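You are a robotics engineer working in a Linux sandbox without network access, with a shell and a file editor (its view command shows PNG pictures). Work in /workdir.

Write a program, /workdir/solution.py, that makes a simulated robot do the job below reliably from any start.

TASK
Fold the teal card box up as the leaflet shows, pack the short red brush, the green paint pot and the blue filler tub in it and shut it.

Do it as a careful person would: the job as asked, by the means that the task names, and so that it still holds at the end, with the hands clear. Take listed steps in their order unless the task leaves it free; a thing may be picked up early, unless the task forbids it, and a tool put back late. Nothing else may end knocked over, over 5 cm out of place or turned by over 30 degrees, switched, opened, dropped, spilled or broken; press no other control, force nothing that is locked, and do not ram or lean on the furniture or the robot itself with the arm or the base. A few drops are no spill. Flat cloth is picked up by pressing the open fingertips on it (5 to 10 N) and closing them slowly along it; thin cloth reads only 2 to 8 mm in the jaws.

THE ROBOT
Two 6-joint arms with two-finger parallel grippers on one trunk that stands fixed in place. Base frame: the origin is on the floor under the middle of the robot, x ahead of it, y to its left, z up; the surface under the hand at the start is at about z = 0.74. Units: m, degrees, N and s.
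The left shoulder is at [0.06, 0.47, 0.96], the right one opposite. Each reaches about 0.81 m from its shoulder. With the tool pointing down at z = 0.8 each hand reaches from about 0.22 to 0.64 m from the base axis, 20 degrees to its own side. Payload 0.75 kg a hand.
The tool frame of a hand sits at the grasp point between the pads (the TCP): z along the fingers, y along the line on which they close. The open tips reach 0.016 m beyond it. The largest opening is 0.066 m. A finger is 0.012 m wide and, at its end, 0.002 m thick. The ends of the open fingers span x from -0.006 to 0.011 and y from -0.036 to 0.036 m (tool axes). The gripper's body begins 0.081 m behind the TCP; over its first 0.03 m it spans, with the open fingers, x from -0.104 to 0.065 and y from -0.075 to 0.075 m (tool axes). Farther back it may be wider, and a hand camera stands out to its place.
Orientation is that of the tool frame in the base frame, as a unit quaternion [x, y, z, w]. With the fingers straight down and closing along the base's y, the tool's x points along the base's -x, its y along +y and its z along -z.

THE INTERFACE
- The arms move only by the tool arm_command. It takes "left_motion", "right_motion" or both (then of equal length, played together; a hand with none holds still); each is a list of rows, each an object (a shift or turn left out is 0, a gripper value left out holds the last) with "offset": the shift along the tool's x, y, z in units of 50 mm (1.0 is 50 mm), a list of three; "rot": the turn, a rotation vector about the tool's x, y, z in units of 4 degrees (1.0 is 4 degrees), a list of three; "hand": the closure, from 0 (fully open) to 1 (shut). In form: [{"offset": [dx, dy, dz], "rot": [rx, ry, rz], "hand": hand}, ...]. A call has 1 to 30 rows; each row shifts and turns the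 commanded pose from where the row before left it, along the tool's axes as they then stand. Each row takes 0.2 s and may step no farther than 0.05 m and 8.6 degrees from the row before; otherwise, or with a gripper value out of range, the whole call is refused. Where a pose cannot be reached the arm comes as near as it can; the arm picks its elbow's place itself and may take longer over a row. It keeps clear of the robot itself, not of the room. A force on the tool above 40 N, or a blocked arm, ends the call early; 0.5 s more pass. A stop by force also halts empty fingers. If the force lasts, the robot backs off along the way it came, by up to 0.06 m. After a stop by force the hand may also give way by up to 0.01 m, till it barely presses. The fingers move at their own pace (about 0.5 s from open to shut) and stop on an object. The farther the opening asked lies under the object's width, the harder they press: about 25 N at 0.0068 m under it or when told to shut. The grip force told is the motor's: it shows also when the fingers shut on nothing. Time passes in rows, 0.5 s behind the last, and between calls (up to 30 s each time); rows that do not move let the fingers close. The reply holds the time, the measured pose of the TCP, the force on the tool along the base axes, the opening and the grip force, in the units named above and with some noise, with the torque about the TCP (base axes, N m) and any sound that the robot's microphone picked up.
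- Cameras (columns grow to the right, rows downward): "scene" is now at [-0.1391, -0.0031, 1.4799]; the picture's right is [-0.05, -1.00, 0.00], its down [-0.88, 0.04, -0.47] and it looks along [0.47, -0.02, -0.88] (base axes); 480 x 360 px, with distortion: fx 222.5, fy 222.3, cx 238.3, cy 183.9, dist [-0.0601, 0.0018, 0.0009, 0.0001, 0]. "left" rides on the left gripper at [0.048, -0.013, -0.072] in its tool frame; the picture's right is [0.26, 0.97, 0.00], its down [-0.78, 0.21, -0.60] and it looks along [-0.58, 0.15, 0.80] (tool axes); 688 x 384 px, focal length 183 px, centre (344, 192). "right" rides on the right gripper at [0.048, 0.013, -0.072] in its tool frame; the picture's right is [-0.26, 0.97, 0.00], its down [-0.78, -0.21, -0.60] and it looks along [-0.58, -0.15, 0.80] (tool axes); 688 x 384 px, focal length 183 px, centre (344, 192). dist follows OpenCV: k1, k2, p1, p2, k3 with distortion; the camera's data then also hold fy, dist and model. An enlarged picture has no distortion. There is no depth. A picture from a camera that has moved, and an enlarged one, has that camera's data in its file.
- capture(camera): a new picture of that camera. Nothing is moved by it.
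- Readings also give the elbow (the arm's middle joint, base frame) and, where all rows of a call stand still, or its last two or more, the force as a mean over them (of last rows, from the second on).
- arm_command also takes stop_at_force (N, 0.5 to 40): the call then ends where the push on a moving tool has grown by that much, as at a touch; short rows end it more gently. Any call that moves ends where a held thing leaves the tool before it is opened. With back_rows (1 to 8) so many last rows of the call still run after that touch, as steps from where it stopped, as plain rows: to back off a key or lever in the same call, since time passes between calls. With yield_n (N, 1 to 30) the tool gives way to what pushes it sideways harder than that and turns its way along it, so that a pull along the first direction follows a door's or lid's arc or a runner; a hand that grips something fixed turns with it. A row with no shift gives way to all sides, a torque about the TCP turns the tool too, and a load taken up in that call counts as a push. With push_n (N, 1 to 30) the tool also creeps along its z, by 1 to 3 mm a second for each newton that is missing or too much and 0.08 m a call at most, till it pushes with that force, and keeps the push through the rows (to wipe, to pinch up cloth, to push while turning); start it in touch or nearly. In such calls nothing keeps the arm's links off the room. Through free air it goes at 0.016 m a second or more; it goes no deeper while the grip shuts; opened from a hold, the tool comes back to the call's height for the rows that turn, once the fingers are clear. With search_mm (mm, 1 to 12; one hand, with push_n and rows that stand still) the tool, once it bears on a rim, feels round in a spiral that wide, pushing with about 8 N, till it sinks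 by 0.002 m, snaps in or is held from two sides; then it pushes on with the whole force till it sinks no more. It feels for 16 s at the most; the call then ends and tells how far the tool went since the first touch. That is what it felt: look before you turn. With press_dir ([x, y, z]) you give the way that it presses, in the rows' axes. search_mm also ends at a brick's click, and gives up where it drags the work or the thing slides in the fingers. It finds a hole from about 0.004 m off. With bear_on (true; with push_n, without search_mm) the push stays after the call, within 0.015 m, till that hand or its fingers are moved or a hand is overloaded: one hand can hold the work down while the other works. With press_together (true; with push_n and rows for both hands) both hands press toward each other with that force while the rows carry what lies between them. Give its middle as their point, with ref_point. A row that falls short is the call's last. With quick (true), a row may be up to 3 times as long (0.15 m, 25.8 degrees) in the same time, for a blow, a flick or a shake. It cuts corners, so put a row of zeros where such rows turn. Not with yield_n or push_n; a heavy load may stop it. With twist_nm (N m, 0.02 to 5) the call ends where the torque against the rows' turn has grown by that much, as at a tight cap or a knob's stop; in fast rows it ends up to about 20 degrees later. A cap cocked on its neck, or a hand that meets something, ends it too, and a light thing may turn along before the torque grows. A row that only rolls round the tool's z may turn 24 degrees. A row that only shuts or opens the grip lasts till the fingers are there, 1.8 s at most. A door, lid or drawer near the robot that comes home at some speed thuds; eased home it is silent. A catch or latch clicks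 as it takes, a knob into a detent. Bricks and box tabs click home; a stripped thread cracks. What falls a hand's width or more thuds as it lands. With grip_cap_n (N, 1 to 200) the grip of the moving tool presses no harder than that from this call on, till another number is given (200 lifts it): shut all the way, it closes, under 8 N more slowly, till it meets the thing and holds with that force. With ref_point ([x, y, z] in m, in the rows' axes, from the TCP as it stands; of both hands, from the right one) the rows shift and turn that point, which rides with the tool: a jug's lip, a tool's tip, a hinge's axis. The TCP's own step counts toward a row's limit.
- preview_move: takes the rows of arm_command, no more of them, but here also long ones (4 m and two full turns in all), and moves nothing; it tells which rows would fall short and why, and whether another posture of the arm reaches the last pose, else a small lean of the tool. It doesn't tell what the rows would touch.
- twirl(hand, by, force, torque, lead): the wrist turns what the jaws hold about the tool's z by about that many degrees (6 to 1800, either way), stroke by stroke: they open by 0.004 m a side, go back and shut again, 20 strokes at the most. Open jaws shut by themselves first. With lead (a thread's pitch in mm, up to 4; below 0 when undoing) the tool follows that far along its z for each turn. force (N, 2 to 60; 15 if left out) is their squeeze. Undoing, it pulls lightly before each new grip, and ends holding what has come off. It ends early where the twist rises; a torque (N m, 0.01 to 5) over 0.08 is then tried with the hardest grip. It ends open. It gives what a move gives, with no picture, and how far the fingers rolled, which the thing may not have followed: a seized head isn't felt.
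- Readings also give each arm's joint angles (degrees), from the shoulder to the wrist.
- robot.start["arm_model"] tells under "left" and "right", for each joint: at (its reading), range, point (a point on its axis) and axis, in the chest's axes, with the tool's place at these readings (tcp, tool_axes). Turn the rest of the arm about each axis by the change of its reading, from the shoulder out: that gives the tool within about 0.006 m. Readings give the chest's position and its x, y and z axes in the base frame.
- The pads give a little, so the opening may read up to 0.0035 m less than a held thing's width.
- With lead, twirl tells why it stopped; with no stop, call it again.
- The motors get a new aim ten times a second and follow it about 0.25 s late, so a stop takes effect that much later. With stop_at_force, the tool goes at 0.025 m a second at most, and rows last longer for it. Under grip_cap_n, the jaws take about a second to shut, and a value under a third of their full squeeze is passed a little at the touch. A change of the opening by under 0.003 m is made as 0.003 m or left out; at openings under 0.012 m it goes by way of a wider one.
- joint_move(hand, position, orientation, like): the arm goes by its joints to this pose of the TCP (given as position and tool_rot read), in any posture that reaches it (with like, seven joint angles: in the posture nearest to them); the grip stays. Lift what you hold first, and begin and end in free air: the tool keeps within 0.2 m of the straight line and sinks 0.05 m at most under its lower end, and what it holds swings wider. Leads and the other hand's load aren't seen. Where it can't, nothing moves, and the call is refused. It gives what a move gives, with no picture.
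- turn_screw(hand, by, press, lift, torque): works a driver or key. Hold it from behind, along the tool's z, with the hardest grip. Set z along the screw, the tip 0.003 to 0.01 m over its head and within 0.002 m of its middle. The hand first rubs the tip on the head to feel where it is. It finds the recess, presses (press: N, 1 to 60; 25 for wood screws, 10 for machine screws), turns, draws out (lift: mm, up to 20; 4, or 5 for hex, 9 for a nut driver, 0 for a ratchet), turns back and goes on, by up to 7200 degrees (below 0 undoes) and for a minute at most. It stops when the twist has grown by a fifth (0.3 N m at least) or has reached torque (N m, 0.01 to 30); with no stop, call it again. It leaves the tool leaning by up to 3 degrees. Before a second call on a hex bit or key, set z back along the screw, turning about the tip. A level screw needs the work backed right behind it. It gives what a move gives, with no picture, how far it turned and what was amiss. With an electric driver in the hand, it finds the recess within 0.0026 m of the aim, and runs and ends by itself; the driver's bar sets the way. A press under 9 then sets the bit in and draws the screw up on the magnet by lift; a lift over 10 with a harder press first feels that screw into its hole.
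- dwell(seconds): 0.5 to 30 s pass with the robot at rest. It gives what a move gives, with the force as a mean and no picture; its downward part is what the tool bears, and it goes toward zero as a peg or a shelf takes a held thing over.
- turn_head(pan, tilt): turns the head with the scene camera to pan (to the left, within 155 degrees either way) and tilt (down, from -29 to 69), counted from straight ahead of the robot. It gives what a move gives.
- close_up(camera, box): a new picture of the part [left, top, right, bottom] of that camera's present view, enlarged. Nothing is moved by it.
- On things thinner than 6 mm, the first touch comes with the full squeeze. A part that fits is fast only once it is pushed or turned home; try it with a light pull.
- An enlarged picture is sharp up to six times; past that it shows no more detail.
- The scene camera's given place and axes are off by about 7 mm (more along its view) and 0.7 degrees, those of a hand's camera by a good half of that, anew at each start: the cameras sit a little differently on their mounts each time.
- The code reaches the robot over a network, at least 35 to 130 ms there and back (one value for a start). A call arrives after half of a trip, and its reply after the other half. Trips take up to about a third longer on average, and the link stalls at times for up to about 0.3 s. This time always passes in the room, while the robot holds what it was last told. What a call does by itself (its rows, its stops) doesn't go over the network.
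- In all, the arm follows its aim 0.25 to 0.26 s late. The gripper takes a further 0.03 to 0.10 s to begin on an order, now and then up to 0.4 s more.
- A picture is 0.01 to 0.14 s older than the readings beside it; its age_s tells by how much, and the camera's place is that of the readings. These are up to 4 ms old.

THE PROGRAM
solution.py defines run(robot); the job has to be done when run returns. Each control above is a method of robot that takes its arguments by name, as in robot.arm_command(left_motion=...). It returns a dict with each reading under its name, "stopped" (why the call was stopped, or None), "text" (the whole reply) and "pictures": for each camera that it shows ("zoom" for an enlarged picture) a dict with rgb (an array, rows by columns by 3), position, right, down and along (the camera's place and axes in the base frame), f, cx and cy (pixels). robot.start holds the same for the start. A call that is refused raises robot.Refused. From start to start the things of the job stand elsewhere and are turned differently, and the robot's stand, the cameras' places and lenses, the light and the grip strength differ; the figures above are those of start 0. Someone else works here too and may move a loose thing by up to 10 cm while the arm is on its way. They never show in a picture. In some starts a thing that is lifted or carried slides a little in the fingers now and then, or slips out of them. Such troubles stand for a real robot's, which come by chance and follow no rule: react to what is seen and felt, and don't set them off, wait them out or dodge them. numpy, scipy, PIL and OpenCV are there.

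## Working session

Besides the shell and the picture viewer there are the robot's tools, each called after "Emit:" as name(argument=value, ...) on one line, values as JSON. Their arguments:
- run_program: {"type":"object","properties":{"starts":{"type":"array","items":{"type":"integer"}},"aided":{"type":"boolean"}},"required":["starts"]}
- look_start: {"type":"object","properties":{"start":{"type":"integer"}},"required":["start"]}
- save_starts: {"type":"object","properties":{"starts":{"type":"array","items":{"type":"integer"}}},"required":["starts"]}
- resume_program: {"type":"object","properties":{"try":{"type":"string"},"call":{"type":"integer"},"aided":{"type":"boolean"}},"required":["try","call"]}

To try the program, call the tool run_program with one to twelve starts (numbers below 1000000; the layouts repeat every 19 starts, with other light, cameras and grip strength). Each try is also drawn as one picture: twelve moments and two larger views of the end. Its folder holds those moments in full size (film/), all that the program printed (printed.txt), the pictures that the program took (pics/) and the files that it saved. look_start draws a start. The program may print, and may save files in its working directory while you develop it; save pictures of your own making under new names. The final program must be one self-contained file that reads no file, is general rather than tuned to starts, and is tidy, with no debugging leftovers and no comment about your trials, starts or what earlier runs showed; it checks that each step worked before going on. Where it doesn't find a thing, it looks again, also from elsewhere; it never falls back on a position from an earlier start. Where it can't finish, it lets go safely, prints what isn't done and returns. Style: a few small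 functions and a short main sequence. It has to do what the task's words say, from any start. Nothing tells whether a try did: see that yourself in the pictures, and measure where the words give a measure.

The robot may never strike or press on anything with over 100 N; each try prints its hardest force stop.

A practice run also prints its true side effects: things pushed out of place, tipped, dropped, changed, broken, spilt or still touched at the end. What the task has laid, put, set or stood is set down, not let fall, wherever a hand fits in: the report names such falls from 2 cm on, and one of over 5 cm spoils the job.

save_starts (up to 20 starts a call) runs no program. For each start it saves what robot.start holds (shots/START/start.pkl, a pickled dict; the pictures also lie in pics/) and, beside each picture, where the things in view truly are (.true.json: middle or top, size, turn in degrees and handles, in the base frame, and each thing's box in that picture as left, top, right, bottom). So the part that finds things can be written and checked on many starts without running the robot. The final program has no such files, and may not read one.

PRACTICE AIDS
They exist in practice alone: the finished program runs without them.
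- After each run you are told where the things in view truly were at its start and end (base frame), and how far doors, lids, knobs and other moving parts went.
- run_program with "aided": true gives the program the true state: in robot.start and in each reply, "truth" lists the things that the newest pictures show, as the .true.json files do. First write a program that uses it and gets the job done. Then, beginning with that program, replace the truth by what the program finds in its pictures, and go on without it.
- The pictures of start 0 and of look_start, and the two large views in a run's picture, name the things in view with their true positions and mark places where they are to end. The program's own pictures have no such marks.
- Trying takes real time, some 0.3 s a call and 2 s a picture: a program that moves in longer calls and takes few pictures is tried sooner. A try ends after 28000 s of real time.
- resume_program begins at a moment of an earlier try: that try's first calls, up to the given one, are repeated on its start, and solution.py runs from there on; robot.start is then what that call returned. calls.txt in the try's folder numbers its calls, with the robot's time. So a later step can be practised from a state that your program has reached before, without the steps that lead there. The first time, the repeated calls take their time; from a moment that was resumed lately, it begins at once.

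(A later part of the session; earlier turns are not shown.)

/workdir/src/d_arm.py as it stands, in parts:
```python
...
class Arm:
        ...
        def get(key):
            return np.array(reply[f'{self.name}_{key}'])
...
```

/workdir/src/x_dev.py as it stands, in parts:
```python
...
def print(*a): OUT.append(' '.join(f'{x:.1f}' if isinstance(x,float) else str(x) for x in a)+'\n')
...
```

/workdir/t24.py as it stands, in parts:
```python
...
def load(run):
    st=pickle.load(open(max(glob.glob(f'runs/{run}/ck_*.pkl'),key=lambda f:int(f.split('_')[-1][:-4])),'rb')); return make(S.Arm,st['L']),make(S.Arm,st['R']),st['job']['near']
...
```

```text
start 156: the program ran to its end; ended at 936 s after 466 calls; force stops 0; side effects: none; picture: runs/068_start156/film.png
truly, at the start (base frame, m): teal card box middle [0.339, -0.049, 0.741], turned 148.0 degrees; short red brush middle [0.298, 0.301, 0.748], turned -28.0 degrees; teal card box inside top [0.338, -0.05, 0.743], turned 148.0 degrees; green paint pot middle [0.284, 0.169, 0.757], turned 60.0 degrees; blue filler tub middle [0.436, 0.267, 0.754], turned -103.0 degrees; teal card box right front ear middle [0.307, 0.104, 0.741], turned to -0.0 degrees (shut 90.0, open 0.0); teal card box inner wall middle [0.425, 0.087, 0.741], turned to 0.0 degrees (shut 90.0, open 0.0); teal card box right side middle [0.247, 0.01, 0.741], turned to 0.0 degrees (shut 90.0, open 0.0); teal card box wall top middle [0.411, 0.066, 0.741], turned to -0.0 degrees (shut 90.0, open 0.0); leaflet middle [0.629, 0.122, 0.873], turned -81.0 degrees; teal card box back wall middle [0.281, -0.141, 0.741], turned to -0.0 degrees (shut 90.0, open 0.0); teal card box right back ear middle [0.189, -0.082, 0.741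], turned to 0.0 degrees (shut 90.0, open 0.0); teal card box front wall middle [0.397, 0.044, 0.741], turned to -0.0 degrees (shut 90.0, open 0.0); teal card box left side middle [0.431, -0.107, 0.741], turned to 0.0 degrees (shut 90.0, open 0.0); teal card box left back ear middle [0.373, -0.199, 0.741], turned to 0.0 degrees (shut 90.0, open 0.0); teal card box lid middle [0.225, -0.229, 0.741], turned to -0.0 degrees (shut 90.0, open 0.0)
truly, at the end (base frame, m): teal card box middle [0.345, -0.016, 0.741], turned 169.0 degrees; short red brush middle [0.332, -0.062, 0.751], turned -15.0 degrees; teal card box inside top [0.344, -0.018, 0.743], turned 169.0 degrees; green paint pot middle [0.308, 0.002, 0.76], turned 49.0 degrees; teal card box back wall middle [0.329, -0.101, 0.764], turned to 90.5 degrees (shut 90.0, open 0.0); leaflet middle [0.626, -0.33, 0.873], turned 90.0 degrees; teal card box right back ear middle [0.269, -0.086, 0.764], turned to 90.0 degrees (shut 90.0, open 0.0); teal card box wall top middle [0.36, 0.066, 0.787], turned to 83.7 degrees (shut 90.0, open 0.0); teal card box front wall middle [0.361, 0.069, 0.764], turned to 89.4 degrees (shut 90.0, open 0.0); teal card box inner wall middle [0.359, 0.062, 0.765], turned to 95.3 degrees (shut 90.0, open 0.0); teal card box lid flap middle [0.359, 0.059, 0.762], turned to 88.6 degrees (shut 90.0, open 0.0); teal card box lid middle [0.344, -0.02, 0.783], turned to 91.8 degrees (shut 90.0, open 0.0); teal card box left lid wing middle [0.425, -0.033, 0.766], turned to 87.6 degrees (shut 90.0, open 0.0); teal card box left side middle [0.43, -0.032, 0.764], turned to 89.7 degrees (shut 90.0, open 0.0)
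truly, parts that move: teal card box right front ear turns from 90 (shut) to 0 (open) degrees: -0 at the start, -42.8 to 150.2 on the way, 89.6 at the end; teal card box inner wall turns from 90 (shut) to 0 (open) degrees: 0 at the start, 0 to 104.9 on the way, 95.3 at the end; teal card box right side turns from 90 (shut) to 0 (open) degrees: 0 at the start, 0 to 150.1 on the way, 88.9 at the end; teal card box wall top turns from 90 (shut) to 0 (open) degrees: -0 at the start, -0 to 98.5 on the way, 83.7 at the end; teal card box back wall turns from 90 (shut) to 0 (open) degrees: -0 at the start, -0.4 to 90.6 on the way, 90.5 at the end; teal card box right back ear turns from 90 (shut) to 0 (open) degrees: 0 at the start, -42.7 to 149 on the way, 90 at the end; teal card box front wall turns from 90 (shut) to 0 (open) degrees: -0 at the start, -0.1 to 90.5 on the way, 89.4 at the end; teal card box left side turns from 90 (shut) to 0 (open) degrees: 0 at the start, 0 to 153.5 on the way, 89.7 at the end

start 155: the program ran to its end; ended at 973 s after 472 calls; force stops 0; side effects: none; picture: runs/068_start155/film.png
truly, at the start (base frame, m): teal card box middle [0.482, -0.206, 0.741], turned 152.0 degrees; short red brush middle [0.455, 0.165, 0.748], turned 23.0 degrees; teal card box inside top [0.481, -0.207, 0.743], turned 152.0 degrees; green paint pot middle [0.558, 0.084, 0.757], turned 127.0 degrees; blue filler tub middle [0.55, 0.297, 0.754], turned -21.0 degrees; teal card box right side middle [0.385, -0.155, 0.741], turned to 0.0 degrees (shut 90.0, open 0.0); teal card box right back ear middle [0.335, -0.252, 0.741], turned to 0.0 degrees (shut 90.0, open 0.0); teal card box right front ear middle [0.437, -0.056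, 0.741], turned to -0.0 degrees (shut 90.0, open 0.0); teal card box front wall middle [0.533, -0.109, 0.741], turned to -0.0 degrees (shut 90.0, open 0.0); teal card box back wall middle [0.431, -0.303, 0.741], turned to -0.0 degrees (shut 90.0, open 0.0); teal card box wall top middle [0.545, -0.086, 0.741], turned to -0.0 degrees (shut 90.0, open 0.0); teal card box right lid wing middle [0.293, -0.351, 0.741], turned to 0.0 degrees (shut 90.0, open 0.0); teal card box inner wall middle [0.556, -0.064, 0.741], turned to 0.0 degrees (shut 90.0, open 0.0); teal card box lid middle [0.383, -0.395, 0.741], turned to 0.0 degrees (shut 90.0, open 0.0); teal card box left side middle [0.578, -0.257, 0.741], turned to 0.0 degrees (shut 90.0, open 0.0); teal card box left back ear middle [0.528, -0.353, 0.741], turned to 0.0 degrees (shut 90.0, open 0.0)
truly, at the end (base frame, m): teal card box middle [0.377, -0.021, 0.741], turned 168.0 degrees; teal card box inside top [0.377, -0.022, 0.743], turned 168.0 degrees; green paint pot middle [0.347, 0.0, 0.76], turned 113.0 degrees; blue filler tub middle [0.414, -0.017, 0.757], turned -34.0 degrees; teal card box back wall middle [0.36, -0.105, 0.764], turned to 90.6 degrees (shut 90.0, open 0.0); teal card box right back ear middle [0.3, -0.09, 0.764], turned to 90.1 degrees (shut 90.0, open 0.0); teal card box wall top middle [0.394, 0.061, 0.787], turned to 82.1 degrees (shut 90.0, open 0.0); teal card box front wall middle [0.395, 0.064, 0.764], turned to 89.4 degrees (shut 90.0, open 0.0); teal card box inner wall middle [0.393, 0.057, 0.765], turned to 96.9 degrees (shut 90.0, open 0.0); teal card box lid flap middle [0.393, 0.054, 0.762], turned to 88.6 degrees (shut 90.0, open 0.0); teal card box lid middle [0.376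, -0.025, 0.783], turned to 91.8 degrees (shut 90.0, open 0.0)
truly, parts that move: teal card box right side turns from 90 (shut) to 0 (open) degrees: 0 at the start, -0.1 to 145.1 on the way, 88.8 at the end; teal card box right back ear turns from 90 (shut) to 0 (open) degrees: 0 at the start, -25.1 to 147.4 on the way, 90.1 at the end; teal card box right front ear turns from 90 (shut) to 0 (open) degrees: -0 at the start, -25.1 to 147.5 on the way, 89.6 at the end; teal card box front wall turns from 90 (shut) to 0 (open) degrees: -0 at the start, -0.1 to 90.5 on the way, 89.4 at the end; teal card box back wall turns from 90 (shut) to 0 (open) degrees: -0 at the start, -0.3 to 90.6 on the way, 90.6 at the end; teal card box wall top turns from 90 (shut) to 0 (open) degrees: -0 at the start, -0 to 98.5 on the way, 82.1 at the end; teal card box right lid wing turns from 90 (shut) to 0 (open) degrees: 0 at the start, 0 to 113.7 on the way, 86.5 at the end; teal card box inner wall turns from 90 (shut) to 0 (open) degrees: 0 at the start, 0 to 110.1 on the way, 96.9 at the end

start 157: the program ran to its end; ended at 136 s after 100 calls; force stops 1, the hardest at 40 N; side effects: kit paint on the floor; kit paint was dropped, not set down; green paint pot was let fall 88 cm into its place; picture: runs/068_start157/film.png
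truly, at the start (base frame, m): teal card box middle [0.285, -0.249, 0.741], turned 161.0 degrees; short red brush middle [0.331, 0.039, 0.748], turned 95.0 degrees; teal card box inside top [0.285, -0.25, 0.743], turned 161.0 degrees; green paint pot middle [0.342, 0.218, 0.757], turned 57.0 degrees; blue filler tub middle [0.415, 0.049, 0.754], turned 125.0 degrees; teal card box left front ear middle [0.425, -0.179, 0.741], turned to -0.0 degrees (shut 90.0, open 0.0); teal card box front wall middle [0.321, -0.145, 0.741], turned to -0.0 degrees (shut 90.0, open 0.0); teal card box wall top middle [0.329, -0.121, 0.741], turned to -0.0 degrees (shut 90.0, open 0.0); teal card box inner wall middle [0.338, -0.097, 0.741], turned to 0.0 degrees (shut 90.0, open 0.0); teal card box left side middle [0.388, -0.284, 0.741], turned to 0.0 degrees (shut 90.0, open 0.0); teal card box right front ear middle [0.219, -0.107, 0.741], turned to -0.0 degrees (shut 90.0, open 0.0); leaflet middle [0.606, -0.036, 0.873], turned -91.0 degrees; teal card box left back ear middle [0.353, -0.387, 0.741], turned to 0.0 degrees (shut 90.0, open 0.0); teal card box back wall middle [0.25, -0.352, 0.741], turned to -0.0 degrees (shut 90.0, open 0.0); teal card box left lid wing middle [0.308, -0.485, 0.741], turned to 0.0 degrees (shut 90.0, open 0.0); teal card box lid middle [0.216, -0.45, 0.741], turned to 0.0 degrees (shut 90.0, open 0.0)
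truly, at the end (base frame, m): teal card box middle [0.285, -0.249, 0.741], turned 161.0 degrees; short red brush middle [0.331, 0.039, 0.748], turned 95.0 degrees; teal card box inside top [0.285, -0.25, 0.743], turned 161.0 degrees; blue filler tub middle [0.415, 0.049, 0.754], turned 125.0 degrees; teal card box left back ear middle [0.353, -0.387, 0.741], turned to 0.0 degrees (shut 90.0, open 0.0); teal card box left lid wing middle [0.308, -0.485, 0.741], turned to 0.0 degrees (shut 90.0, open 0.0); teal card box back wall middle [0.25, -0.352, 0.741], turned to -0.0 degrees (shut 90.0, open 0.0); teal card box lid middle [0.216, -0.45, 0.741], turned to 0.0 degrees (shut 90.0, open 0.0); teal card box left side middle [0.388, -0.284, 0.741], turned to 0.0 degrees (shut 90.0, open 0.0); teal card box lid flap middle [0.183, -0.544, 0.741], turned to 0.0 degrees (shut 90.0, open 0.0); teal card box right side middle [0.182, -0.213, 0.741], turned to 0.0 degrees (shut 90.0, open 0.0); leaflet middle [0.576, -0.53, 0.873], turned 90.0 degrees; teal card box left front ear middle [0.425, -0.179, 0.741], turned to -0.0 degrees (shut 90.0, open 0.0); teal card box front wall middle [0.321, -0.145, 0.741], turned to -0.0 degrees (shut 90.0, open 0.0); teal card box wall top middle [0.329, -0.121, 0.741], turned to -0.0 degrees (shut 90.0, open 0.0); teal card box inner wall middle [0.338, -0.097, 0.741], turned to 0.0 degrees (shut 90.0, open 0.0)
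truly, parts that move: teal card box left front ear turns from 90 (shut) to 0 (open) degrees: -0 at the start, -0 to -0 on the way, -0 at the end; teal card box front wall turns from 90 (shut) to 0 (open) degrees: -0 at the start, -0 to -0 on the way, -0 at the end; teal card box wall top turns from 90 (shut) to 0 (open) degrees: -0 at the start, -0 to -0 on the way, -0 at the end; teal card box inner wall turns from 90 (shut) to 0 (open) degrees: 0 at the start, 0 to 0 on the way, 0 at the end; teal card box left side turns from 90 (shut) to 0 (open) degrees: 0 at the start, 0 to 0 on the way, 0 at the end; teal card box right front ear turns from 90 (shut) to 0 (open) degrees: -0 at the start, -0 to -0 on the way, -0 at the end; teal card box left back ear turns from 90 (shut) to 0 (open) degrees: 0 at the start, 0 to 0 on the way, 0 at the end; teal card box back wall turns from 90 (shut) to 0 (open) degrees: -0 at the start, -0 to -0 on the way, -0 at the end

start 150: the program ran to its end; ended at 963 s after 469 calls; force stops 0; side effects: none; picture: runs/068_start150/film.png
truly, at the start (base frame, m): teal card box middle [0.345, -0.006, 0.741], turned 164.0 degrees; short red brush middle [0.398, 0.197, 0.749], turned -150.0 degrees; teal card box inside top [0.345, -0.008, 0.743], turned 164.0 degrees; green paint pot middle [0.378, 0.315, 0.757], turned 104.0 degrees; blue filler tub middle [0.299, 0.372, 0.754], turned -104.0 degrees; teal card box right side middle [0.24, 0.023, 0.741], turned to 0.0 degrees (shut 90.0, open 0.0); teal card box right back ear middle [0.211, -0.081, 0.741], turned to 0.0 degrees (shut 90.0, open 0.0); teal card box back wall middle [0.316, -0.111, 0.741], turned to -0.0 degrees (shut 90.0, open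 0.0); teal card box right front ear middle [0.27, 0.131, 0.741], turned to 0.0 degrees (shut 90.0, open 0.0); teal card box front wall middle [0.375, 0.099, 0.741], turned to -0.0 degrees (shut 90.0, open 0.0); teal card box wall top middle [0.382, 0.124, 0.741], turned to -0.0 degrees (shut 90.0, open 0.0); teal card box left side middle [0.451, -0.036, 0.741], turned to 0.0 degrees (shut 90.0, open 0.0); teal card box inner wall middle [0.389, 0.149, 0.741], turned to -0.0 degrees (shut 90.0, open 0.0); teal card box left back ear middle [0.421, -0.14, 0.741], turned to 0.0 degrees (shut 90.0, open 0.0); teal card box left front ear middle [0.48, 0.072, 0.741], turned to 0.0 degrees (shut 90.0, open 0.0); teal card box right lid wing middle [0.192, -0.188, 0.741], turned to 0.0 degrees (shut 90.0, open 0.0)
truly, at the end (base frame, m): teal card box middle [0.33, -0.007, 0.741], turned 172.0 degrees; teal card box inside top [0.33, -0.008, 0.743], turned 172.0 degrees; green paint pot middle [0.297, 0.016, 0.76], turned 93.0 degrees; leaflet middle [0.576, -0.3, 0.873], turned 87.0 degrees; leaflet middle [0.592, 0.241, 0.873], turned -86.0 degrees; teal card box back wall middle [0.318, -0.092, 0.764], turned to 90.5 degrees (shut 90.0, open 0.0); teal card box right back ear middle [0.258, -0.08, 0.764], turned to 90.1 degrees (shut 90.0, open 0.0); teal card box wall top middle [0.342, 0.076, 0.787], turned to 81.7 degrees (shut 90.0, open 0.0); teal card box front wall middle [0.343, 0.079, 0.764], turned to 89.4 degrees (shut 90.0, open 0.0); teal card box inner wall middle [0.342, 0.072, 0.765], turned to 97.3 degrees (shut 90.0, open 0.0); teal card box lid flap middle [0.341, 0.069, 0.762], turned to 88.6 degrees (shut 90.0, open 0.0); teal card box lid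 middle [0.33, -0.011, 0.783], turned to 91.8 degrees (shut 90.0, open 0.0); teal card box left lid wing middle [0.412, -0.021, 0.766], turned to 87.6 degrees (shut 90.0, open 0.0); teal card box left side middle [0.416, -0.019, 0.764], turned to 89.8 degrees (shut 90.0, open 0.0)
truly, parts that move: teal card box right side turns from 90 (shut) to 0 (open) degrees: 0 at the start, 0 to 149.8 on the way, 89.7 at the end; teal card box right back ear turns from 90 (shut) to 0 (open) degrees: 0 at the start, -41.5 to 149.9 on the way, 90.1 at the end; teal card box back wall turns from 90 (shut) to 0 (open) degrees: -0 at the start, -0.4 to 90.6 on the way, 90.5 at the end; teal card box right front ear turns from 90 (shut) to 0 (open) degrees: 0 at the start, -41.6 to 147.4 on the way, 89.6 at the end; teal card box front wall turns from 90 (shut) to 0 (open) degrees: -0 at the start, -0 to 90.3 on the way, 89.4 at the end; teal card box wall top turns from 90 (shut) to 0 (open) degrees: -0 at the start, -0 to 98 on the way, 81.7 at the end; teal card box left side turns from 90 (shut) to 0 (open) degrees: 0 at the start, 0 to 152.9 on the way, 89.8 at the end; teal card box inner wall turns from 90 (shut) to 0 (open) degrees: -0 at the start, -0 to 104.7 on the way, 97.3 at the end

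start 144: the program ran to its end; ended at 953 s after 472 calls; force stops 0; side effects: none; picture: runs/068_start144/film.png
truly, at the start (base frame, m): teal card box middle [0.326, -0.176, 0.741], turned -176.0 degrees; short red brush middle [0.307, 0.168, 0.748], turned -147.0 degrees; teal card box inside top [0.326, -0.177, 0.743], turned -176.0 degrees; green paint pot middle [0.398, 0.083, 0.757], turned 74.0 degrees; blue filler tub middle [0.35, 0.255, 0.754], turned -4.0 degrees; teal card box front wall middle [0.317, -0.067, 0.741], turned to -0.0 degrees (shut 90.0, open 0.0); leaflet middle [0.621, 0.101, 0.873], turned -85.0 degrees; teal card box wall top middle [0.315, -0.041, 0.741], turned to -0.0 degrees (shut 90.0, open 0.0); teal card box left side middle [0.434, -0.167, 0.741], turned to 0.0 degrees (shut 90.0, open 0.0); teal card box inner wall middle [0.313, -0.015, 0.741], turned to 0.0 degrees (shut 90.0, open 0.0); teal card box right side middle [0.217, -0.184, 0.741], turned to 0.0 degrees (shut 90.0, open 0.0); teal card box left front ear middle [0.426, -0.056, 0.741], turned to -0.0 degrees (shut 90.0, open 0.0); teal card box right front ear middle [0.208, -0.072, 0.741], turned to -0.0 degrees (shut 90.0, open 0.0); teal card box back wall middle [0.334, -0.284, 0.741], turned to -0.0 degrees (shut 90.0, open 0.0); teal card box left back ear middle [0.442, -0.276, 0.741], turned to 0.0 degrees (shut 90.0, open 0.0); teal card box right back ear middle [0.225, -0.292, 0.741], turned to 0.0 degrees (shut 90.0, open 0.0)
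truly, at the end (base frame, m): teal card box middle [0.346, 0.008, 0.741], turned 170.0 degrees; green paint pot middle [0.313, 0.031, 0.76], turned 63.0 degrees; leaflet middle [0.626, -0.43, 0.873], turned 90.0 degrees; teal card box wall top middle [0.361, 0.09, 0.787], turned to 82.9 degrees (shut 90.0, open 0.0); teal card box front wall middle [0.361, 0.093, 0.764], turned to 89.4 degrees (shut 90.0, open 0.0); teal card box inner wall middle [0.36, 0.086, 0.765], turned to 96.1 degrees (shut 90.0, open 0.0); teal card box lid flap middle [0.36, 0.083, 0.765], turned to 89.9 degrees (shut 90.0, open 0.0); teal card box back wall middle [0.331, -0.077, 0.764], turned to 90.5 degrees (shut 90.0, open 0.0); teal card box right back ear middle [0.272, -0.063, 0.764], turned to 90.0 degrees (shut 90.0, open 0.0); teal card box right side middle [0.261, 0.023, 0.764], turned to 89.2 degrees (shut 90.0, open 0.0); teal card box right lid wing middle [0.265, 0.02, 0.768], turned to 87.5 degrees (shut 90.0, open 0.0); teal card box lid middle [0.346, 0.003, 0.785], turned to 90.5 degrees (shut 90.0, open 0.0)
truly, parts that move: teal card box front wall turns from 90 (shut) to 0 (open) degrees: -0 at the start, -0.1 to 90.6 on the way, 89.4 at the end; teal card box wall top turns from 90 (shut) to 0 (open) degrees: -0 at the start, -0 to 98.5 on the way, 82.9 at the end; teal card box left side turns from 90 (shut) to 0 (open) degrees: 0 at the start, 0 to 147.1 on the way, 89.2 at the end; teal card box inner wall turns from 90 (shut) to 0 (open) degrees: 0 at the start, 0 to 109 on the way, 96.1 at the end; teal card box right side turns from 90 (shut) to 0 (open) degrees: 0 at the start, 0 to 148.9 on the way, 89.2 at the end; teal card box left front ear turns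 from 90 (shut) to 0 (open) degrees: -0 at the start, -29.8 to 146.1 on the way, 89.6 at the end; teal card box right front ear turns from 90 (shut) to 0 (open) degrees: -0 at the start, -37.8 to 147.7 on the way, 89.6 at the end; teal card box back wall turns from 90 (shut) to 0 (open) degrees: -0 at the start, -0.3 to 90.6 on the way, 90.5 at the end

start 145: the program ran to its end; ended at 1007 s after 489 calls; force stops 0; side effects: none; picture: runs/068_start145/film.png
truly, at the start (base frame, m): teal card box middle [0.364, -0.127, 0.741], turned 154.0 degrees; short red brush middle [0.439, 0.121, 0.748], turned -178.0 degrees; teal card box inside top [0.363, -0.129, 0.743], turned 154.0 degrees; green paint pot middle [0.318, 0.134, 0.757], turned 29.0 degrees; blue filler tub middle [0.498, 0.192, 0.754], turned -92.0 degrees; teal card box back wall middle [0.316, -0.225, 0.741], turned to -0.0 degrees (shut 90.0, open 0.0); teal card box right side middle [0.266, -0.079, 0.741], turned to 0.0 degrees (shut 90.0, open 0.0); teal card box right back ear middle [0.219, -0.177, 0.741], turned to 0.0 degrees (shut 90.0, open 0.0); teal card box left side middle [0.462, -0.175, 0.741], turned to 0.0 degrees (shut 90.0, open 0.0); teal card box front wall middle [0.412, -0.029, 0.741], turned to -0.0 degrees (shut 90.0, open 0.0); teal card box left back ear middle [0.415, -0.272, 0.741], turned to 0.0 degrees (shut 90.0, open 0.0); teal card box right front ear middle [0.315, 0.021, 0.741], turned to -0.0 degrees (shut 90.0, open 0.0); teal card box wall top middle [0.423, -0.005, 0.741], turned to -0.0 degrees (shut 90.0, open 0.0); teal card box lid middle [0.271, -0.319, 0.741], turned to 0.0 degrees (shut 90.0, open 0.0); teal card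 box inner wall middle [0.434, 0.017, 0.741], turned to 0.0 degrees (shut 90.0, open 0.0); teal card box right lid wing middle [0.18, -0.278, 0.741], turned to 0.0 degrees (shut 90.0, open 0.0)
truly, at the end (base frame, m): teal card box middle [0.343, -0.015, 0.741], turned 171.0 degrees; green paint pot middle [0.31, 0.004, 0.76], turned 18.0 degrees; leaflet middle [0.626, -0.48, 0.873], turned 90.0 degrees; teal card box back wall middle [0.329, -0.1, 0.764], turned to 90.5 degrees (shut 90.0, open 0.0); teal card box right back ear middle [0.269, -0.087, 0.764], turned to 90.0 degrees (shut 90.0, open 0.0); teal card box wall top middle [0.357, 0.067, 0.787], turned to 83.0 degrees (shut 90.0, open 0.0); teal card box front wall middle [0.358, 0.07, 0.764], turned to 89.4 degrees (shut 90.0, open 0.0); teal card box inner wall middle [0.356, 0.063, 0.765], turned to 96.0 degrees (shut 90.0, open 0.0); teal card box lid flap middle [0.356, 0.06, 0.762], turned to 88.8 degrees (shut 90.0, open 0.0); teal card box lid middle [0.343, -0.02, 0.784], turned to 91.5 degrees (shut 90.0, open 0.0); teal card box left lid wing middle [0.425, -0.031, 0.766], turned to 87.5 degrees (shut 90.0, open 0.0); teal card box left side middle [0.429, -0.029, 0.764], turned to 89.3 degrees (shut 90.0, open 0.0)
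truly, parts that move: teal card box back wall turns from 90 (shut) to 0 (open) degrees: -0 at the start, -0.1 to 90.6 on the way, 90.5 at the end; teal card box right side turns from 90 (shut) to 0 (open) degrees: 0 at the start, 0 to 147.7 on the way, 88.9 at the end; teal card box right back ear turns from 90 (shut) to 0 (open) degrees: 0 at the start, -32.9 to 149.5 on the way, 90 at the end; teal card box left side turns from 90 (shut) to 0 (open) degrees: 0 at the start, 0 to 147.1 on the way, 89.3 at the end; teal card box front wall turns from 90 (shut) to 0 (open) degrees: -0 at the start, -0 to 90.5 on the way, 89.4 at the end; teal card box left back ear turns from 90 (shut) to 0 (open) degrees: 0 at the start, -29.9 to 151.4 on the way, 90 at the end; teal card box right front ear turns from 90 (shut) to 0 (open) degrees: -0 at the start, -32.9 to 148.5 on the way, 89.6 at the end; teal card box wall top turns from 90 (shut) to 0 (open) degrees: -0 at the start, -0 to 98.4 on the way, 83 at the end

start 146: the program ran to its end; ended at 971 s after 482 calls; force stops 0; side effects: none; picture: runs/068_start146/film.png
truly, at the start (base frame, m): teal card box middle [0.373, -0.129, 0.741], turned 176.0 degrees; short red brush middle [0.351, 0.24, 0.748], turned -40.0 degrees; teal card box inside top [0.373, -0.13, 0.743], turned 176.0 degrees; green paint pot middle [0.451, 0.106, 0.757], turned -49.0 degrees; blue filler tub middle [0.454, 0.214, 0.754], turned 169.0 degrees; teal card box right front ear middle [0.271, -0.01, 0.741], turned to -0.0 degrees (shut 90.0, open 0.0); teal card box right side middle [0.264, -0.122, 0.741], turned to 0.0 degrees (shut 90.0, open 0.0); teal card box front wall middle [0.379, -0.02,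 0.741], turned to -0.0 degrees (shut 90.0, open 0.0); teal card box wall top middle [0.381, 0.006, 0.741], turned to -0.0 degrees (shut 90.0, open 0.0); teal card box inner wall middle [0.383, 0.032, 0.741], turned to 0.0 degrees (shut 90.0, open 0.0); teal card box right back ear middle [0.257, -0.23, 0.741], turned to 0.0 degrees (shut 90.0, open 0.0); teal card box left front ear middle [0.488, -0.024, 0.741], turned to -0.0 degrees (shut 90.0, open 0.0); teal card box back wall middle [0.366, -0.238, 0.741], turned to -0.0 degrees (shut 90.0, open 0.0); teal card box left side middle [0.482, -0.135, 0.741], turned to 0.0 degrees (shut 90.0, open 0.0); leaflet middle [0.628, 0.066, 0.873], turned -84.0 degrees; teal card box left back ear middle [0.475, -0.244, 0.741], turned to 0.0 degrees (shut 90.0, open 0.0)
truly, at the end (base frame, m): teal card box middle [0.348, -0.013, 0.741], turned 169.0 degrees; short red brush middle [0.336, -0.059, 0.751], turned -13.0 degrees; teal card box inside top [0.348, -0.015, 0.743], turned 169.0 degrees; green paint pot middle [0.315, 0.006, 0.76], turned -61.0 degrees; leaflet middle [0.626, -0.43, 0.873], turned 90.0 degrees; teal card box back wall middle [0.331, -0.098, 0.764], turned to 90.5 degrees (shut 90.0, open 0.0); teal card box right back ear middle [0.272, -0.082, 0.764], turned to 90.0 degrees (shut 90.0, open 0.0); teal card box wall top middle [0.365, 0.069, 0.787], turned to 83.8 degrees (shut 90.0, open 0.0); teal card box front wall middle [0.366, 0.072, 0.764], turned to 89.4 degrees (shut 90.0, open 0.0); teal card box inner wall middle [0.364, 0.065, 0.765], turned to 95.2 degrees (shut 90.0, open 0.0); teal card box lid flap middle [0.364, 0.062, 0.762], turned to 88.7 degrees (shut 90.0, open 0.0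); teal card box lid middle [0.348, -0.018, 0.783], turned to 91.7 degrees (shut 90.0, open 0.0); teal card box left lid wing middle [0.429, -0.032, 0.766], turned to 87.6 degrees (shut 90.0, open 0.0)
truly, parts that move: teal card box right front ear turns from 90 (shut) to 0 (open) degrees: -0 at the start, -27.9 to 149.7 on the way, 89.6 at the end; teal card box right side turns from 90 (shut) to 0 (open) degrees: 0 at the start, 0 to 146.6 on the way, 88.9 at the end; teal card box front wall turns from 90 (shut) to 0 (open) degrees: -0 at the start, -0.1 to 90.6 on the way, 89.4 at the end; teal card box wall top turns from 90 (shut) to 0 (open) degrees: -0 at the start, -0 to 98.5 on the way, 83.8 at the end; teal card box inner wall turns from 90 (shut) to 0 (open) degrees: 0 at the start, 0 to 106.5 on the way, 95.2 at the end; teal card box right back ear turns from 90 (shut) to 0 (open) degrees: 0 at the start, -27.9 to 147.4 on the way, 90 at the end; teal card box left front ear turns from 90 (shut) to 0 (open) degrees: -0 at the start, -44 to 146.7 on the way, 89.6 at the end; teal card box back wall turns from 90 (shut) to 0 (open) degrees: -0 at the start, -0.5 to 90.6 on the way, 90.5 at the end

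start 147: the program ran to its end; ended at 1003 s after 489 calls; force stops 0; side effects: none; picture: runs/068_start147/film.png
truly, at the start (base frame, m): teal card box middle [0.42, -0.146, 0.741], turned 179.0 degrees; short red brush middle [0.347, 0.243, 0.748], turned 152.0 degrees; teal card box inside top [0.42, -0.148, 0.743], turned 179.0 degrees; green paint pot middle [0.54, 0.153, 0.757], turned 14.0 degrees; blue filler tub middle [0.32, 0.125, 0.754], turned -90.0 degrees; teal card box inner wall middle [0.422, 0.014, 0.741], turned to 0.0 degrees (shut 90.0, open 0.0); teal card box right front ear middle [0.313, -0.033, 0.741], turned to -0.0 degrees (shut 90.0, open 0.0); teal card box wall top middle [0.422, -0.011, 0.741], turned to -0.0 degrees (shut 90.0, open 0.0); teal card box front wall middle [0.422, -0.037, 0.741], turned to -0.0 degrees (shut 90.0, open 0.0); teal card box right side middle [0.311, -0.144, 0.741], turned to 0.0 degrees (shut 90.0, open 0.0); teal card box right back ear middle [0.309, -0.253, 0.741], turned to 0.0 degrees (shut 90.0, open 0.0); teal card box back wall middle [0.418, -0.255, 0.741], turned to -0.0 degrees (shut 90.0, open 0.0); teal card box left front ear middle [0.531, -0.036, 0.741], turned to -0.0 degrees (shut 90.0, open 0.0); teal card box right lid wing middle [0.317, -0.361, 0.741], turned to 0.0 degrees (shut 90.0, open 0.0); teal card box left side middle [0.529, -0.148, 0.741], turned to 0.0 degrees (shut 90.0, open 0.0); teal card box lid middle [0.416, -0.359, 0.741], turned to 0.0 degrees (shut 90.0, open 0.0)
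truly, at the end (base frame, m): teal card box middle [0.346, -0.023, 0.741], turned 169.0 degrees; teal card box inside top [0.346, -0.025, 0.743], turned 169.0 degrees; green paint pot middle [0.311, -0.001, 0.76], turned 5.0 degrees; teal card box back wall middle [0.33, -0.108, 0.764], turned to 90.5 degrees (shut 90.0, open 0.0); teal card box wall top middle [0.362, 0.059, 0.787], turned to 83.4 degrees (shut 90.0, open 0.0); teal card box front wall middle [0.362, 0.062, 0.764], turned to 89.4 degrees (shut 90.0, open 0.0); teal card box inner wall middle [0.361, 0.055, 0.765], turned to 95.6 degrees (shut 90.0, open 0.0); leaflet middle [0.676, -0.38, 0.873], turned 90.0 degrees; teal card box lid flap middle [0.36, 0.052, 0.762], turned to 88.6 degrees (shut 90.0, open 0.0); teal card box lid middle [0.345, -0.027, 0.783], turned to 91.8 degrees (shut 90.0, open 0.0); teal card box left lid wing middle [0.427, -0.041, 0.766], turned to 87.7 degrees (shut 90.0, open 0.0); teal card box left side middle [0.431, -0.039, 0.764], turned to 90.1 degrees (shut 90.0, open 0.0)
truly, parts that move: teal card box inner wall turns from 90 (shut) to 0 (open) degrees: 0 at the start, 0 to 107.2 on the way, 95.6 at the end; teal card box right front ear turns from 90 (shut) to 0 (open) degrees: -0 at the start, -40.2 to 146.4 on the way, 89.6 at the end; teal card box wall top turns from 90 (shut) to 0 (open) degrees: -0 at the start, -0 to 98.3 on the way, 83.4 at the end; teal card box front wall turns from 90 (shut) to 0 (open) degrees: -0 at the start, -0 to 90.5 on the way, 89.4 at the end; teal card box right side turns from 90 (shut) to 0 (open) degrees: 0 at the start, 0 to 149.5 on the way, 88.8 at the end; teal card box right back ear turns from 90 (shut) to 0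 (open) degrees: 0 at the start, -40.2 to 150.2 on the way, 90 at the end; teal card box back wall turns from 90 (shut) to 0 (open) degrees: -0 at the start, -0.4 to 90.6 on the way, 90.5 at the end; teal card box left front ear turns from 90 (shut) to 0 (open) degrees: -0 at the start, -65 to 149.6 on the way, 89.6 at the end

start 148: the program ran to its end; ended at 998 s after 480 calls; force stops 0; side effects: none; picture: runs/068_start148/film.png
truly, at the start (base frame, m): teal card box middle [0.304, -0.222, 0.741], turned -180.0 degrees; short red brush middle [0.445, 0.223, 0.748], turned -140.0 degrees; teal card box inside top [0.304, -0.224, 0.743], turned -180.0 degrees; green paint pot middle [0.389, 0.054, 0.757], turned -138.0 degrees; blue filler tub middle [0.291, 0.141, 0.754], turned -22.0 degrees; teal card box left side middle [0.413, -0.221, 0.741], turned to 0.0 degrees (shut 90.0, open 0.0); teal card box inner wall middle [0.302, -0.062, 0.741], turned to 0.0 degrees (shut 90.0, open 0.0); teal card box back wall middle [0.304, -0.331, 0.741], turned to -0.0 degrees (shut 90.0, open 0.0); teal card box wall top middle [0.302, -0.087, 0.741], turned to -0.0 degrees (shut 90.0, open 0.0); teal card box left back ear middle [0.413, -0.33, 0.741], turned to 0.0 degrees (shut 90.0, open 0.0); teal card box front wall middle [0.303, -0.113, 0.741], turned to -0.0 degrees (shut 90.0, open 0.0); teal card box left front ear middle [0.412, -0.109, 0.741], turned to -0.0 degrees (shut 90.0, open 0.0); teal card box right side middle [0.194, -0.223, 0.741], turned to 0.0 degrees (shut 90.0, open 0.0); teal card box right back ear middle [0.196, -0.332, 0.741], turned to 0.0 degrees (shut 90.0, open 0.0); teal card box lid middle [0.305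, -0.435, 0.741], turned to 0.0 degrees (shut 90.0, open 0.0); teal card box left lid wing middle [0.405, -0.438, 0.741], turned to 0.0 degrees (shut 90.0, open 0.0)
truly, at the end (base frame, m): teal card box middle [0.337, -0.016, 0.741], turned 169.0 degrees; green paint pot middle [0.3, 0.001, 0.76], turned -149.0 degrees; leaflet middle [0.626, -0.48, 0.873], turned 90.0 degrees; teal card box back wall middle [0.321, -0.101, 0.764], turned to 90.5 degrees (shut 90.0, open 0.0); teal card box right back ear middle [0.262, -0.087, 0.764], turned to 90.0 degrees (shut 90.0, open 0.0); teal card box wall top middle [0.353, 0.066, 0.787], turned to 82.4 degrees (shut 90.0, open 0.0); teal card box front wall middle [0.354, 0.069, 0.764], turned to 89.4 degrees (shut 90.0, open 0.0); teal card box inner wall middle [0.352, 0.062, 0.765], turned to 96.6 degrees (shut 90.0, open 0.0); teal card box lid flap middle [0.352, 0.059, 0.764], turned to 89.2 degrees (shut 90.0, open 0.0); teal card box lid middle [0.337, -0.021, 0.784], turned to 91.1 degrees (shut 90.0, open 0.0); teal card box left lid wing middle [0.418, -0.034, 0.767], turned to 87.6 degrees (shut 90.0, open 0.0); teal card box left side middle [0.423, -0.033, 0.764], turned to 89.6 degrees (shut 90.0, open 0.0)
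truly, parts that move: teal card box left side turns from 90 (shut) to 0 (open) degrees: 0 at the start, 0 to 148.1 on the way, 89.6 at the end; teal card box inner wall turns from 90 (shut) to 0 (open) degrees: 0 at the start, 0 to 106.5 on the way, 96.6 at the end; teal card box back wall turns from 90 (shut) to 0 (open) degrees: -0 at the start, -0.3 to 90.6 on the way, 90.5 at the end; teal card box wall top turns from 90 (shut) to 0 (open) degrees: -0 at the start, -0 to 98.4 on the way, 82.4 at the end; teal card box left back ear turns from 90 (shut) to 0 (open) degrees: 0 at the start, -34.4 to 147.4 on the way, 90 at the end; teal card box front wall turns from 90 (shut) to 0 (open) degrees: -0 at the start, -0.1 to 90.5 on the way, 89.4 at the end; teal card box left front ear turns from 90 (shut) to 0 (open) degrees: -0 at the start, -34.5 to 145.3 on the way, 89.6 at the end; teal card box right side turns from 90 (shut) to 0 (open) degrees: 0 at the start, 0 to 144.7 on the way, 88.8 at the end
```

```bash
cd /workdir && cp -r src old/src_068 && cat runs/068_start157/out.txt | cut -c1-260; ./bi 068 | cut -c1-220
```

```text
correction [ -1.3  11.1 -10.4   0.6  -0.   -0.1] edges 207.0 302.0
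== 1 locating the hands t 5.7
right mount [ 2.4 -1.  -1.9] [-0.6 -1.2  0.9  0.7 -0.4 -0.1  0.3  0.4]
right view FAILED
right view 207 [-29.5   0.7  -1.9  -2.   -1.7   3.7] [-1.2  1.  -1.3 -0.3 -0.6 -0.1]
right view 151 [ 2.5  0.5 -0.6 -0.6 -0.7 -0.4] [ 0.4  0.4 -0.2 -0.1  0.  -0. ]
right error [  0.8  -0.1   0.1  -3.5   0.2  -0.1 -24.8   3.4   0.7  -0.1  -0.2   0. ]
left mount [-3.4 -2.1 -0.9] [  -3.9    2.1   53.9 -240.2    0.7   -1.1   -0.7    1.4]
left view 249 [-24.8   0.6  -1.1   2.3  -4.3  -3.3] [-0.1  0.1 -0.1 -0.  -0.1  0. ]
left mount [-0.7 -1.4 -7. ] [  -0.2    4.    -0.3    1.5   -0.5   -5.9   50.7 -127.8]
left view 220 [-2.9  0.3  0.6 -0.2 -0.3  0.2] [-2.5  0.5 -0.1 -0.1 -0.5  0.2]
left error [  1.7  -0.1  -0.   -3.8   1.3  -0.8 -14.9  -0.9   0.4   0.   -0.5   0. ]
recentred [19.8 -1.2] edges 226.8 300.8 [ 3.2 -1.8  0. ]
== 2 laying the blank ready t 36.2
  == 2 putting the green pot aside t 36.2
hand sees green pot [-8.6 -4.7  0. ] yaw 0.0 nod 0.0
[32] . grip box [ 285.2 -248.7   -0.4] [  0.   -0.  -19.1]  | gap 40.2 err [ 0.1 -1.1 -0.4] F [-3.  2.  6.]
STOPPED 34 stopped in row 5 (left hand): the force on the tool passed its limit at 40 N (the readings are from after the stop); the commanded pose is now the measured one
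TEXT 34 stopped in row 5 (left hand): the force on the tool passed its limit at 40 N (the readings are from after the stop); the commanded pose is now the measured one
putting the green pot aside: a move fell short: stopped in row 5 (left hand): the force on the tool passed its limit at 40 N (the readings are from after the stop); the commanded pose is now the measured one
TEXT 40 heard: thud, thud
hand sees green pot None yaw 0.0 nod 0.0
putting the green pot aside: finding the green pot
hand sees green pot None yaw 0.0 nod 0.0
putting the green pot aside: finding the green pot
laying the blank ready: putting the green pot aside
laying the blank ready: finding the green pot
laying the blank ready: finding the green pot
Traceback (most recent call last):
  File "solution.py", line 1604, in run
    try: work(d); print('ALL DONE',d.state())
         ~~~~^^^
  File "solution.py", line 1487, in work
    job.get_ready()
    ~~~~~~~~~~~~~^^
  File "solution.py", line 1378, in get_ready
    self.ensure('laying the blank ready', again, lambda: min(len(self.L.views), len(self.R.views)) >= 4)
    ~~~~~~~~~~~^^^^^^^^^^^^^^^^^^^^^^^^^^^^^^^^^^^^^^^^^^^^^^^^^^^^^^^^^^^^^^^^^^^^^^^^^^^^^^^^^^^^^^^^^
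  File "solution.py", line 1571, in ensure
    try: Job.ensure(s,what,act,done,min(tries,TRIES+2*(tries>5)))
         ~~~~~~~~~~^^^^^^^^^^^^^^^^^^^^^^^^^^^^^^^^^^^^^^^^^^^^^^
  File "solution.py", line 761, in ensure
    raise Trouble(what)
<run_path>.Trouble: laying the blank ready

end t 135.8 calls 100
start127:  |3: 27 |4: 24 |5: |8: |9: 27 |10: 23 |11: 31 DONE
start141:  |3: 25 |4: 25 |5: |8: |9: 24 |10: 26 |11: 30 DONE
start144:  |3: 27 |4: 23 |5: |8: |9: 26 |10: 25 |11: 28 DONE
start145:  |3: 25 |4: 24 |5: |8: |9: 27 |10: 25 |11: 28 DONE
start146:  |3: 25 |4: 27 |5: |8: |9: 24 |10: 24 |11: 30 DONE
start147:  |3: 23 |4: 25 |5: |8: |9: 27 |10: 23 |11: 33 DONE
start148:  |3: 26 |4: 25 |5: |8: |9: 29 |10: 26 |11: 36 DONE
start150:  |3: 28 |4: 26 |5: |8: |9: 26 |10: 26 |11: 32 DONE
start153:  |3: 24 |4: 28 |5: |8: |9: 26 |10: 26 |11: 34 DONE
start155:  |3: 24 |4: 29 |5: |8: |9: 24 |10: 27 |11: 28 DONE
start156:  |3: 25 |4: 25 |5: |8: |9: 24 |10: 26 |11: 32 DONE
start157:  S
```

View /workdir/runs/068_start157/film.png

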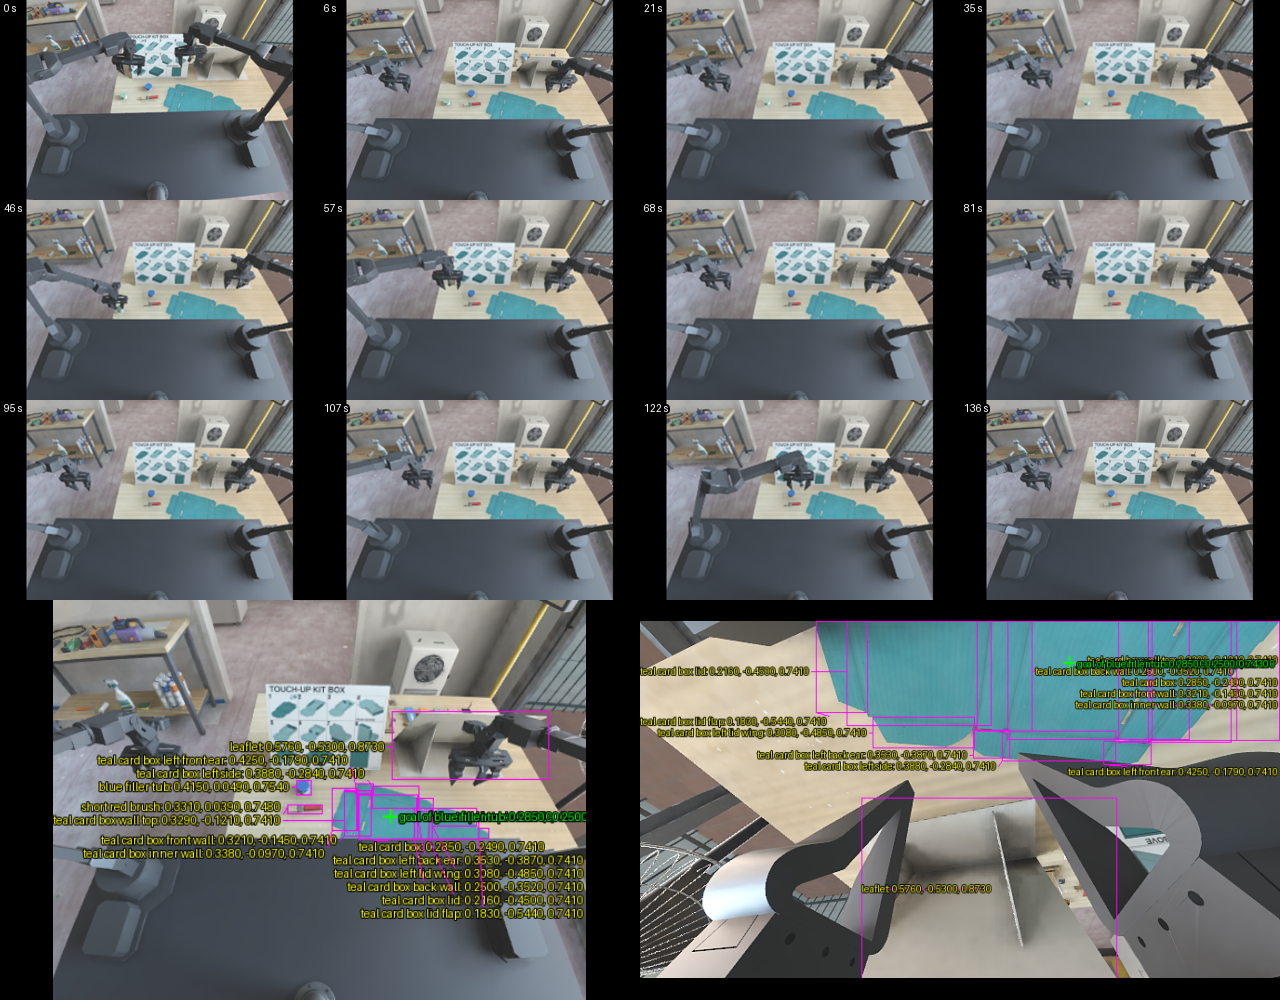

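```bash
cd /workdir && python3 - <<'E'
import pickle,numpy as np
np.set_printoptions(precision=3,suppress=True,linewidth=200)
st,log=pickle.load(open('runs/068_start157/log.pkl','rb'))
for n,f,k,d in log:
    if 28<=n<=41:
        print(n,f,{a:len(b) if isinstance(b,list) else b for a,b in k.items()},d.get('time_s'),d.get('left_position'),d.get('left_finger_gap'),d.get('left_contact_force'),d.get('left_joint angles'),d.get('heard'))
        if n in(33,34,35,36): print('   ',[(np.round(np.array(r['offset'])*50).tolist(),r.get('hand')) for r in k.get('left_motion',[])])
        for t in d.get('truth',[]):
            if 'pot' in t['name']: print('      pot',t['centre'])
E
ls runs/068_start157/pics | head -50; ls runs/068_start157/film
```

```text
28 close_up {'camera': 'scene', 'box': 4} None None None None None None
      pot [0.342, 0.218, 0.757]
29 arm_command {'left_motion': 9} 38.8 [0.3475, 0.2275, 0.8159] 0.066 [-1.8, 3.6, 2.1] [38.6, 19.7, 0.0, 113.9, 4.1, 46.0, 40.6] None
      pot [0.342, 0.218, 0.757]
30 capture {'camera': 'left'} None None None None None None
      pot [0.342, 0.218, 0.757]
31 arm_command {'left_motion': 6} 40.8 [0.3416, 0.2205, 0.7627] 0.066 [1.5, -1.2, 2.8] [40.2, 27.1, 0.0, 115.4, 4.4, 36.6, 42.0] None
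      pot [0.342, 0.218, 0.757]
32 arm_command {'left_motion': 4} 42.4 [0.3421, 0.2207, 0.7623] 0.0402 [3.9, -2.6, 6.9] [40.2, 27.1, 0.0, 115.4, 4.0, 36.3, 42.3] None
      pot [0.342, 0.22, 0.757]
33 arm_command {'left_motion': 7} 44.4 [0.2813, 0.2579, 0.8049] 0.0402 [6.8, -3.9, -5.1] [42.0, 11.6, 0.0, 130.7, 4.5, 36.6, 44.1] None
    [([-4.0, -6.0, -24.0], None), ([-2.0, -3.0, -15.0], None), ([0.0, -1.0, -14.0], None), ([19.0, 15.0, 3.0], None), ([14.0, 11.0, 0.0], None), ([14.0, 11.0, 0.0], None), ([14.0, 11.0, 0.0], None)]
      pot [0.283, 0.258, 0.775]
34 arm_command {'left_motion': 6} 46.0 [0.2846, 0.2557, 0.7822] 0.0402 [-0.5, 0.6, -0.3] [42.1, 15.7, 0.0, 131.1, 4.6, 31.1, 43.8] None
    [([1.0, 3.0, 17.0], None), ([-0.0, 1.0, 11.0], None), ([-0.0, 1.0, 11.0], None), ([-0.0, 0.0, 3.0], None), ([-0.0, 0.0, 3.0], None), ([-0.0, 0.0, 3.0], None)]
      pot [0.285, 0.255, 0.757]
35 arm_command {'left_motion': 7} 48.1 [0.2818, 0.256, 0.8262] 0.0409 [-0.9, 1.1, -6.4] [42.2, 7.9, 0.0, 130.1, 4.2, 40.0, 44.1] None
    [([4.0, 2.0, 3.0], 0.3909090909090909), ([0.0, 0.0, 0.0], 0.3909090909090909), ([0.0, 0.0, 0.0], 0.3909090909090909), ([-3.0, -3.0, -10.0], None), ([-4.0, -4.0, -10.0], None), ([-0.0, -0.0, -13.0], None), ([-0.0, -0.0, -20.0], None)]
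      pot [0.284, 0.257, 0.802]
36 arm_command {'left_motion': 10} 50.7 [0.3096, 0.4169, 0.9447] 0.0409 [8.2, -2.3, -0.5] [9.6, -15.0, 0.0, 128.8, 3.4, 66.0, 12.2] None
    [([0.0, -1.0, -16.0], None), ([0.0, -1.0, -16.0], None), ([0.0, -1.0, -16.0], None), ([-12.0, 30.0, -11.0], None), ([-12.0, 26.0, -14.0], None), ([-8.0, 26.0, -13.0], None), ([-5.0, 27.0, -13.0], None), ([-1.0, 26.0, -12.0], None), ([2.0, 26.0, -12.0], None), ([0.0, 0.0, 0.0], None)]
      pot [0.311, 0.423, 0.921]
37 joint_move {'hand': 'left', 'position': 3, 'like': 7, 'orientation': 4} 51.5 [0.3095, 0.4163, 0.9434] 0.0409 [1.4, -1.6, 3.2] [9.5, -15.0, 0.0, 129.0, 3.7, 65.7, 11.9] None
      pot [0.311, 0.422, 0.92]
38 joint_move {'hand': 'right', 'position': 3, 'like': 7, 'orientation': 4} 52.4 [0.3094, 0.4163, 0.9433] 0.0409 [2.6, -1.6, 2.8] [9.5, -15.0, 0.0, 129.1, 3.7, 65.7, 11.9] None
      pot [0.311, 0.422, 0.92]
39 close_up {'camera': 'scene', 'box': 4} None None None None None None
      pot [0.311, 0.422, 0.92]
40 arm_command {'left_motion': 6} 54.5 [0.3126, 0.2987, 0.954] 0.066 [-6.5, 6.3, -2.7] [31.8, -6.8, 0.0, 118.7, 3.9, 67.3, 34.1] thud, thud
      pot [0.307, 0.426, 0.017]
41 capture {'camera': 'left'} None None None None None None
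      pot [0.307, 0.426, 0.017]
000_left.json
000_left.png
000_right.json
000_right.png
000_scene.json
000_scene.png
006_scene.json
006_scene.png
007_zoom.json
007_zoom.png
009_zoom.json
009_zoom.png
010_zoom.json
010_zoom.png
011_right.json
011_right.png
014_zoom.json
014_zoom.png
015_right.json
015_right.png
017_zoom.json
017_zoom.png
018_right.json
018_right.png
022_zoom.json
022_zoom.png
023_zoom.json
023_zoom.png
025_left.json
025_left.png
027_zoom.json
027_zoom.png
028_zoom.json
028_zoom.png
029_left.json
029_left.png
033_zoom.json
033_zoom.png
035_left.json
035_left.png
047_zoom.json
047_zoom.png
049_left.json
049_left.png
052_left.json
052_left.png
054_left.json
054_left.png
058_left.json
058_left.png
00_0s.png
01_6s.png
02_21s.png
03_35s.png
04_46s.png
05_57s.png
06_68s.png
07_81s.png
08_95s.png
09_107s.png
10_122s.png
11_136s.png
```

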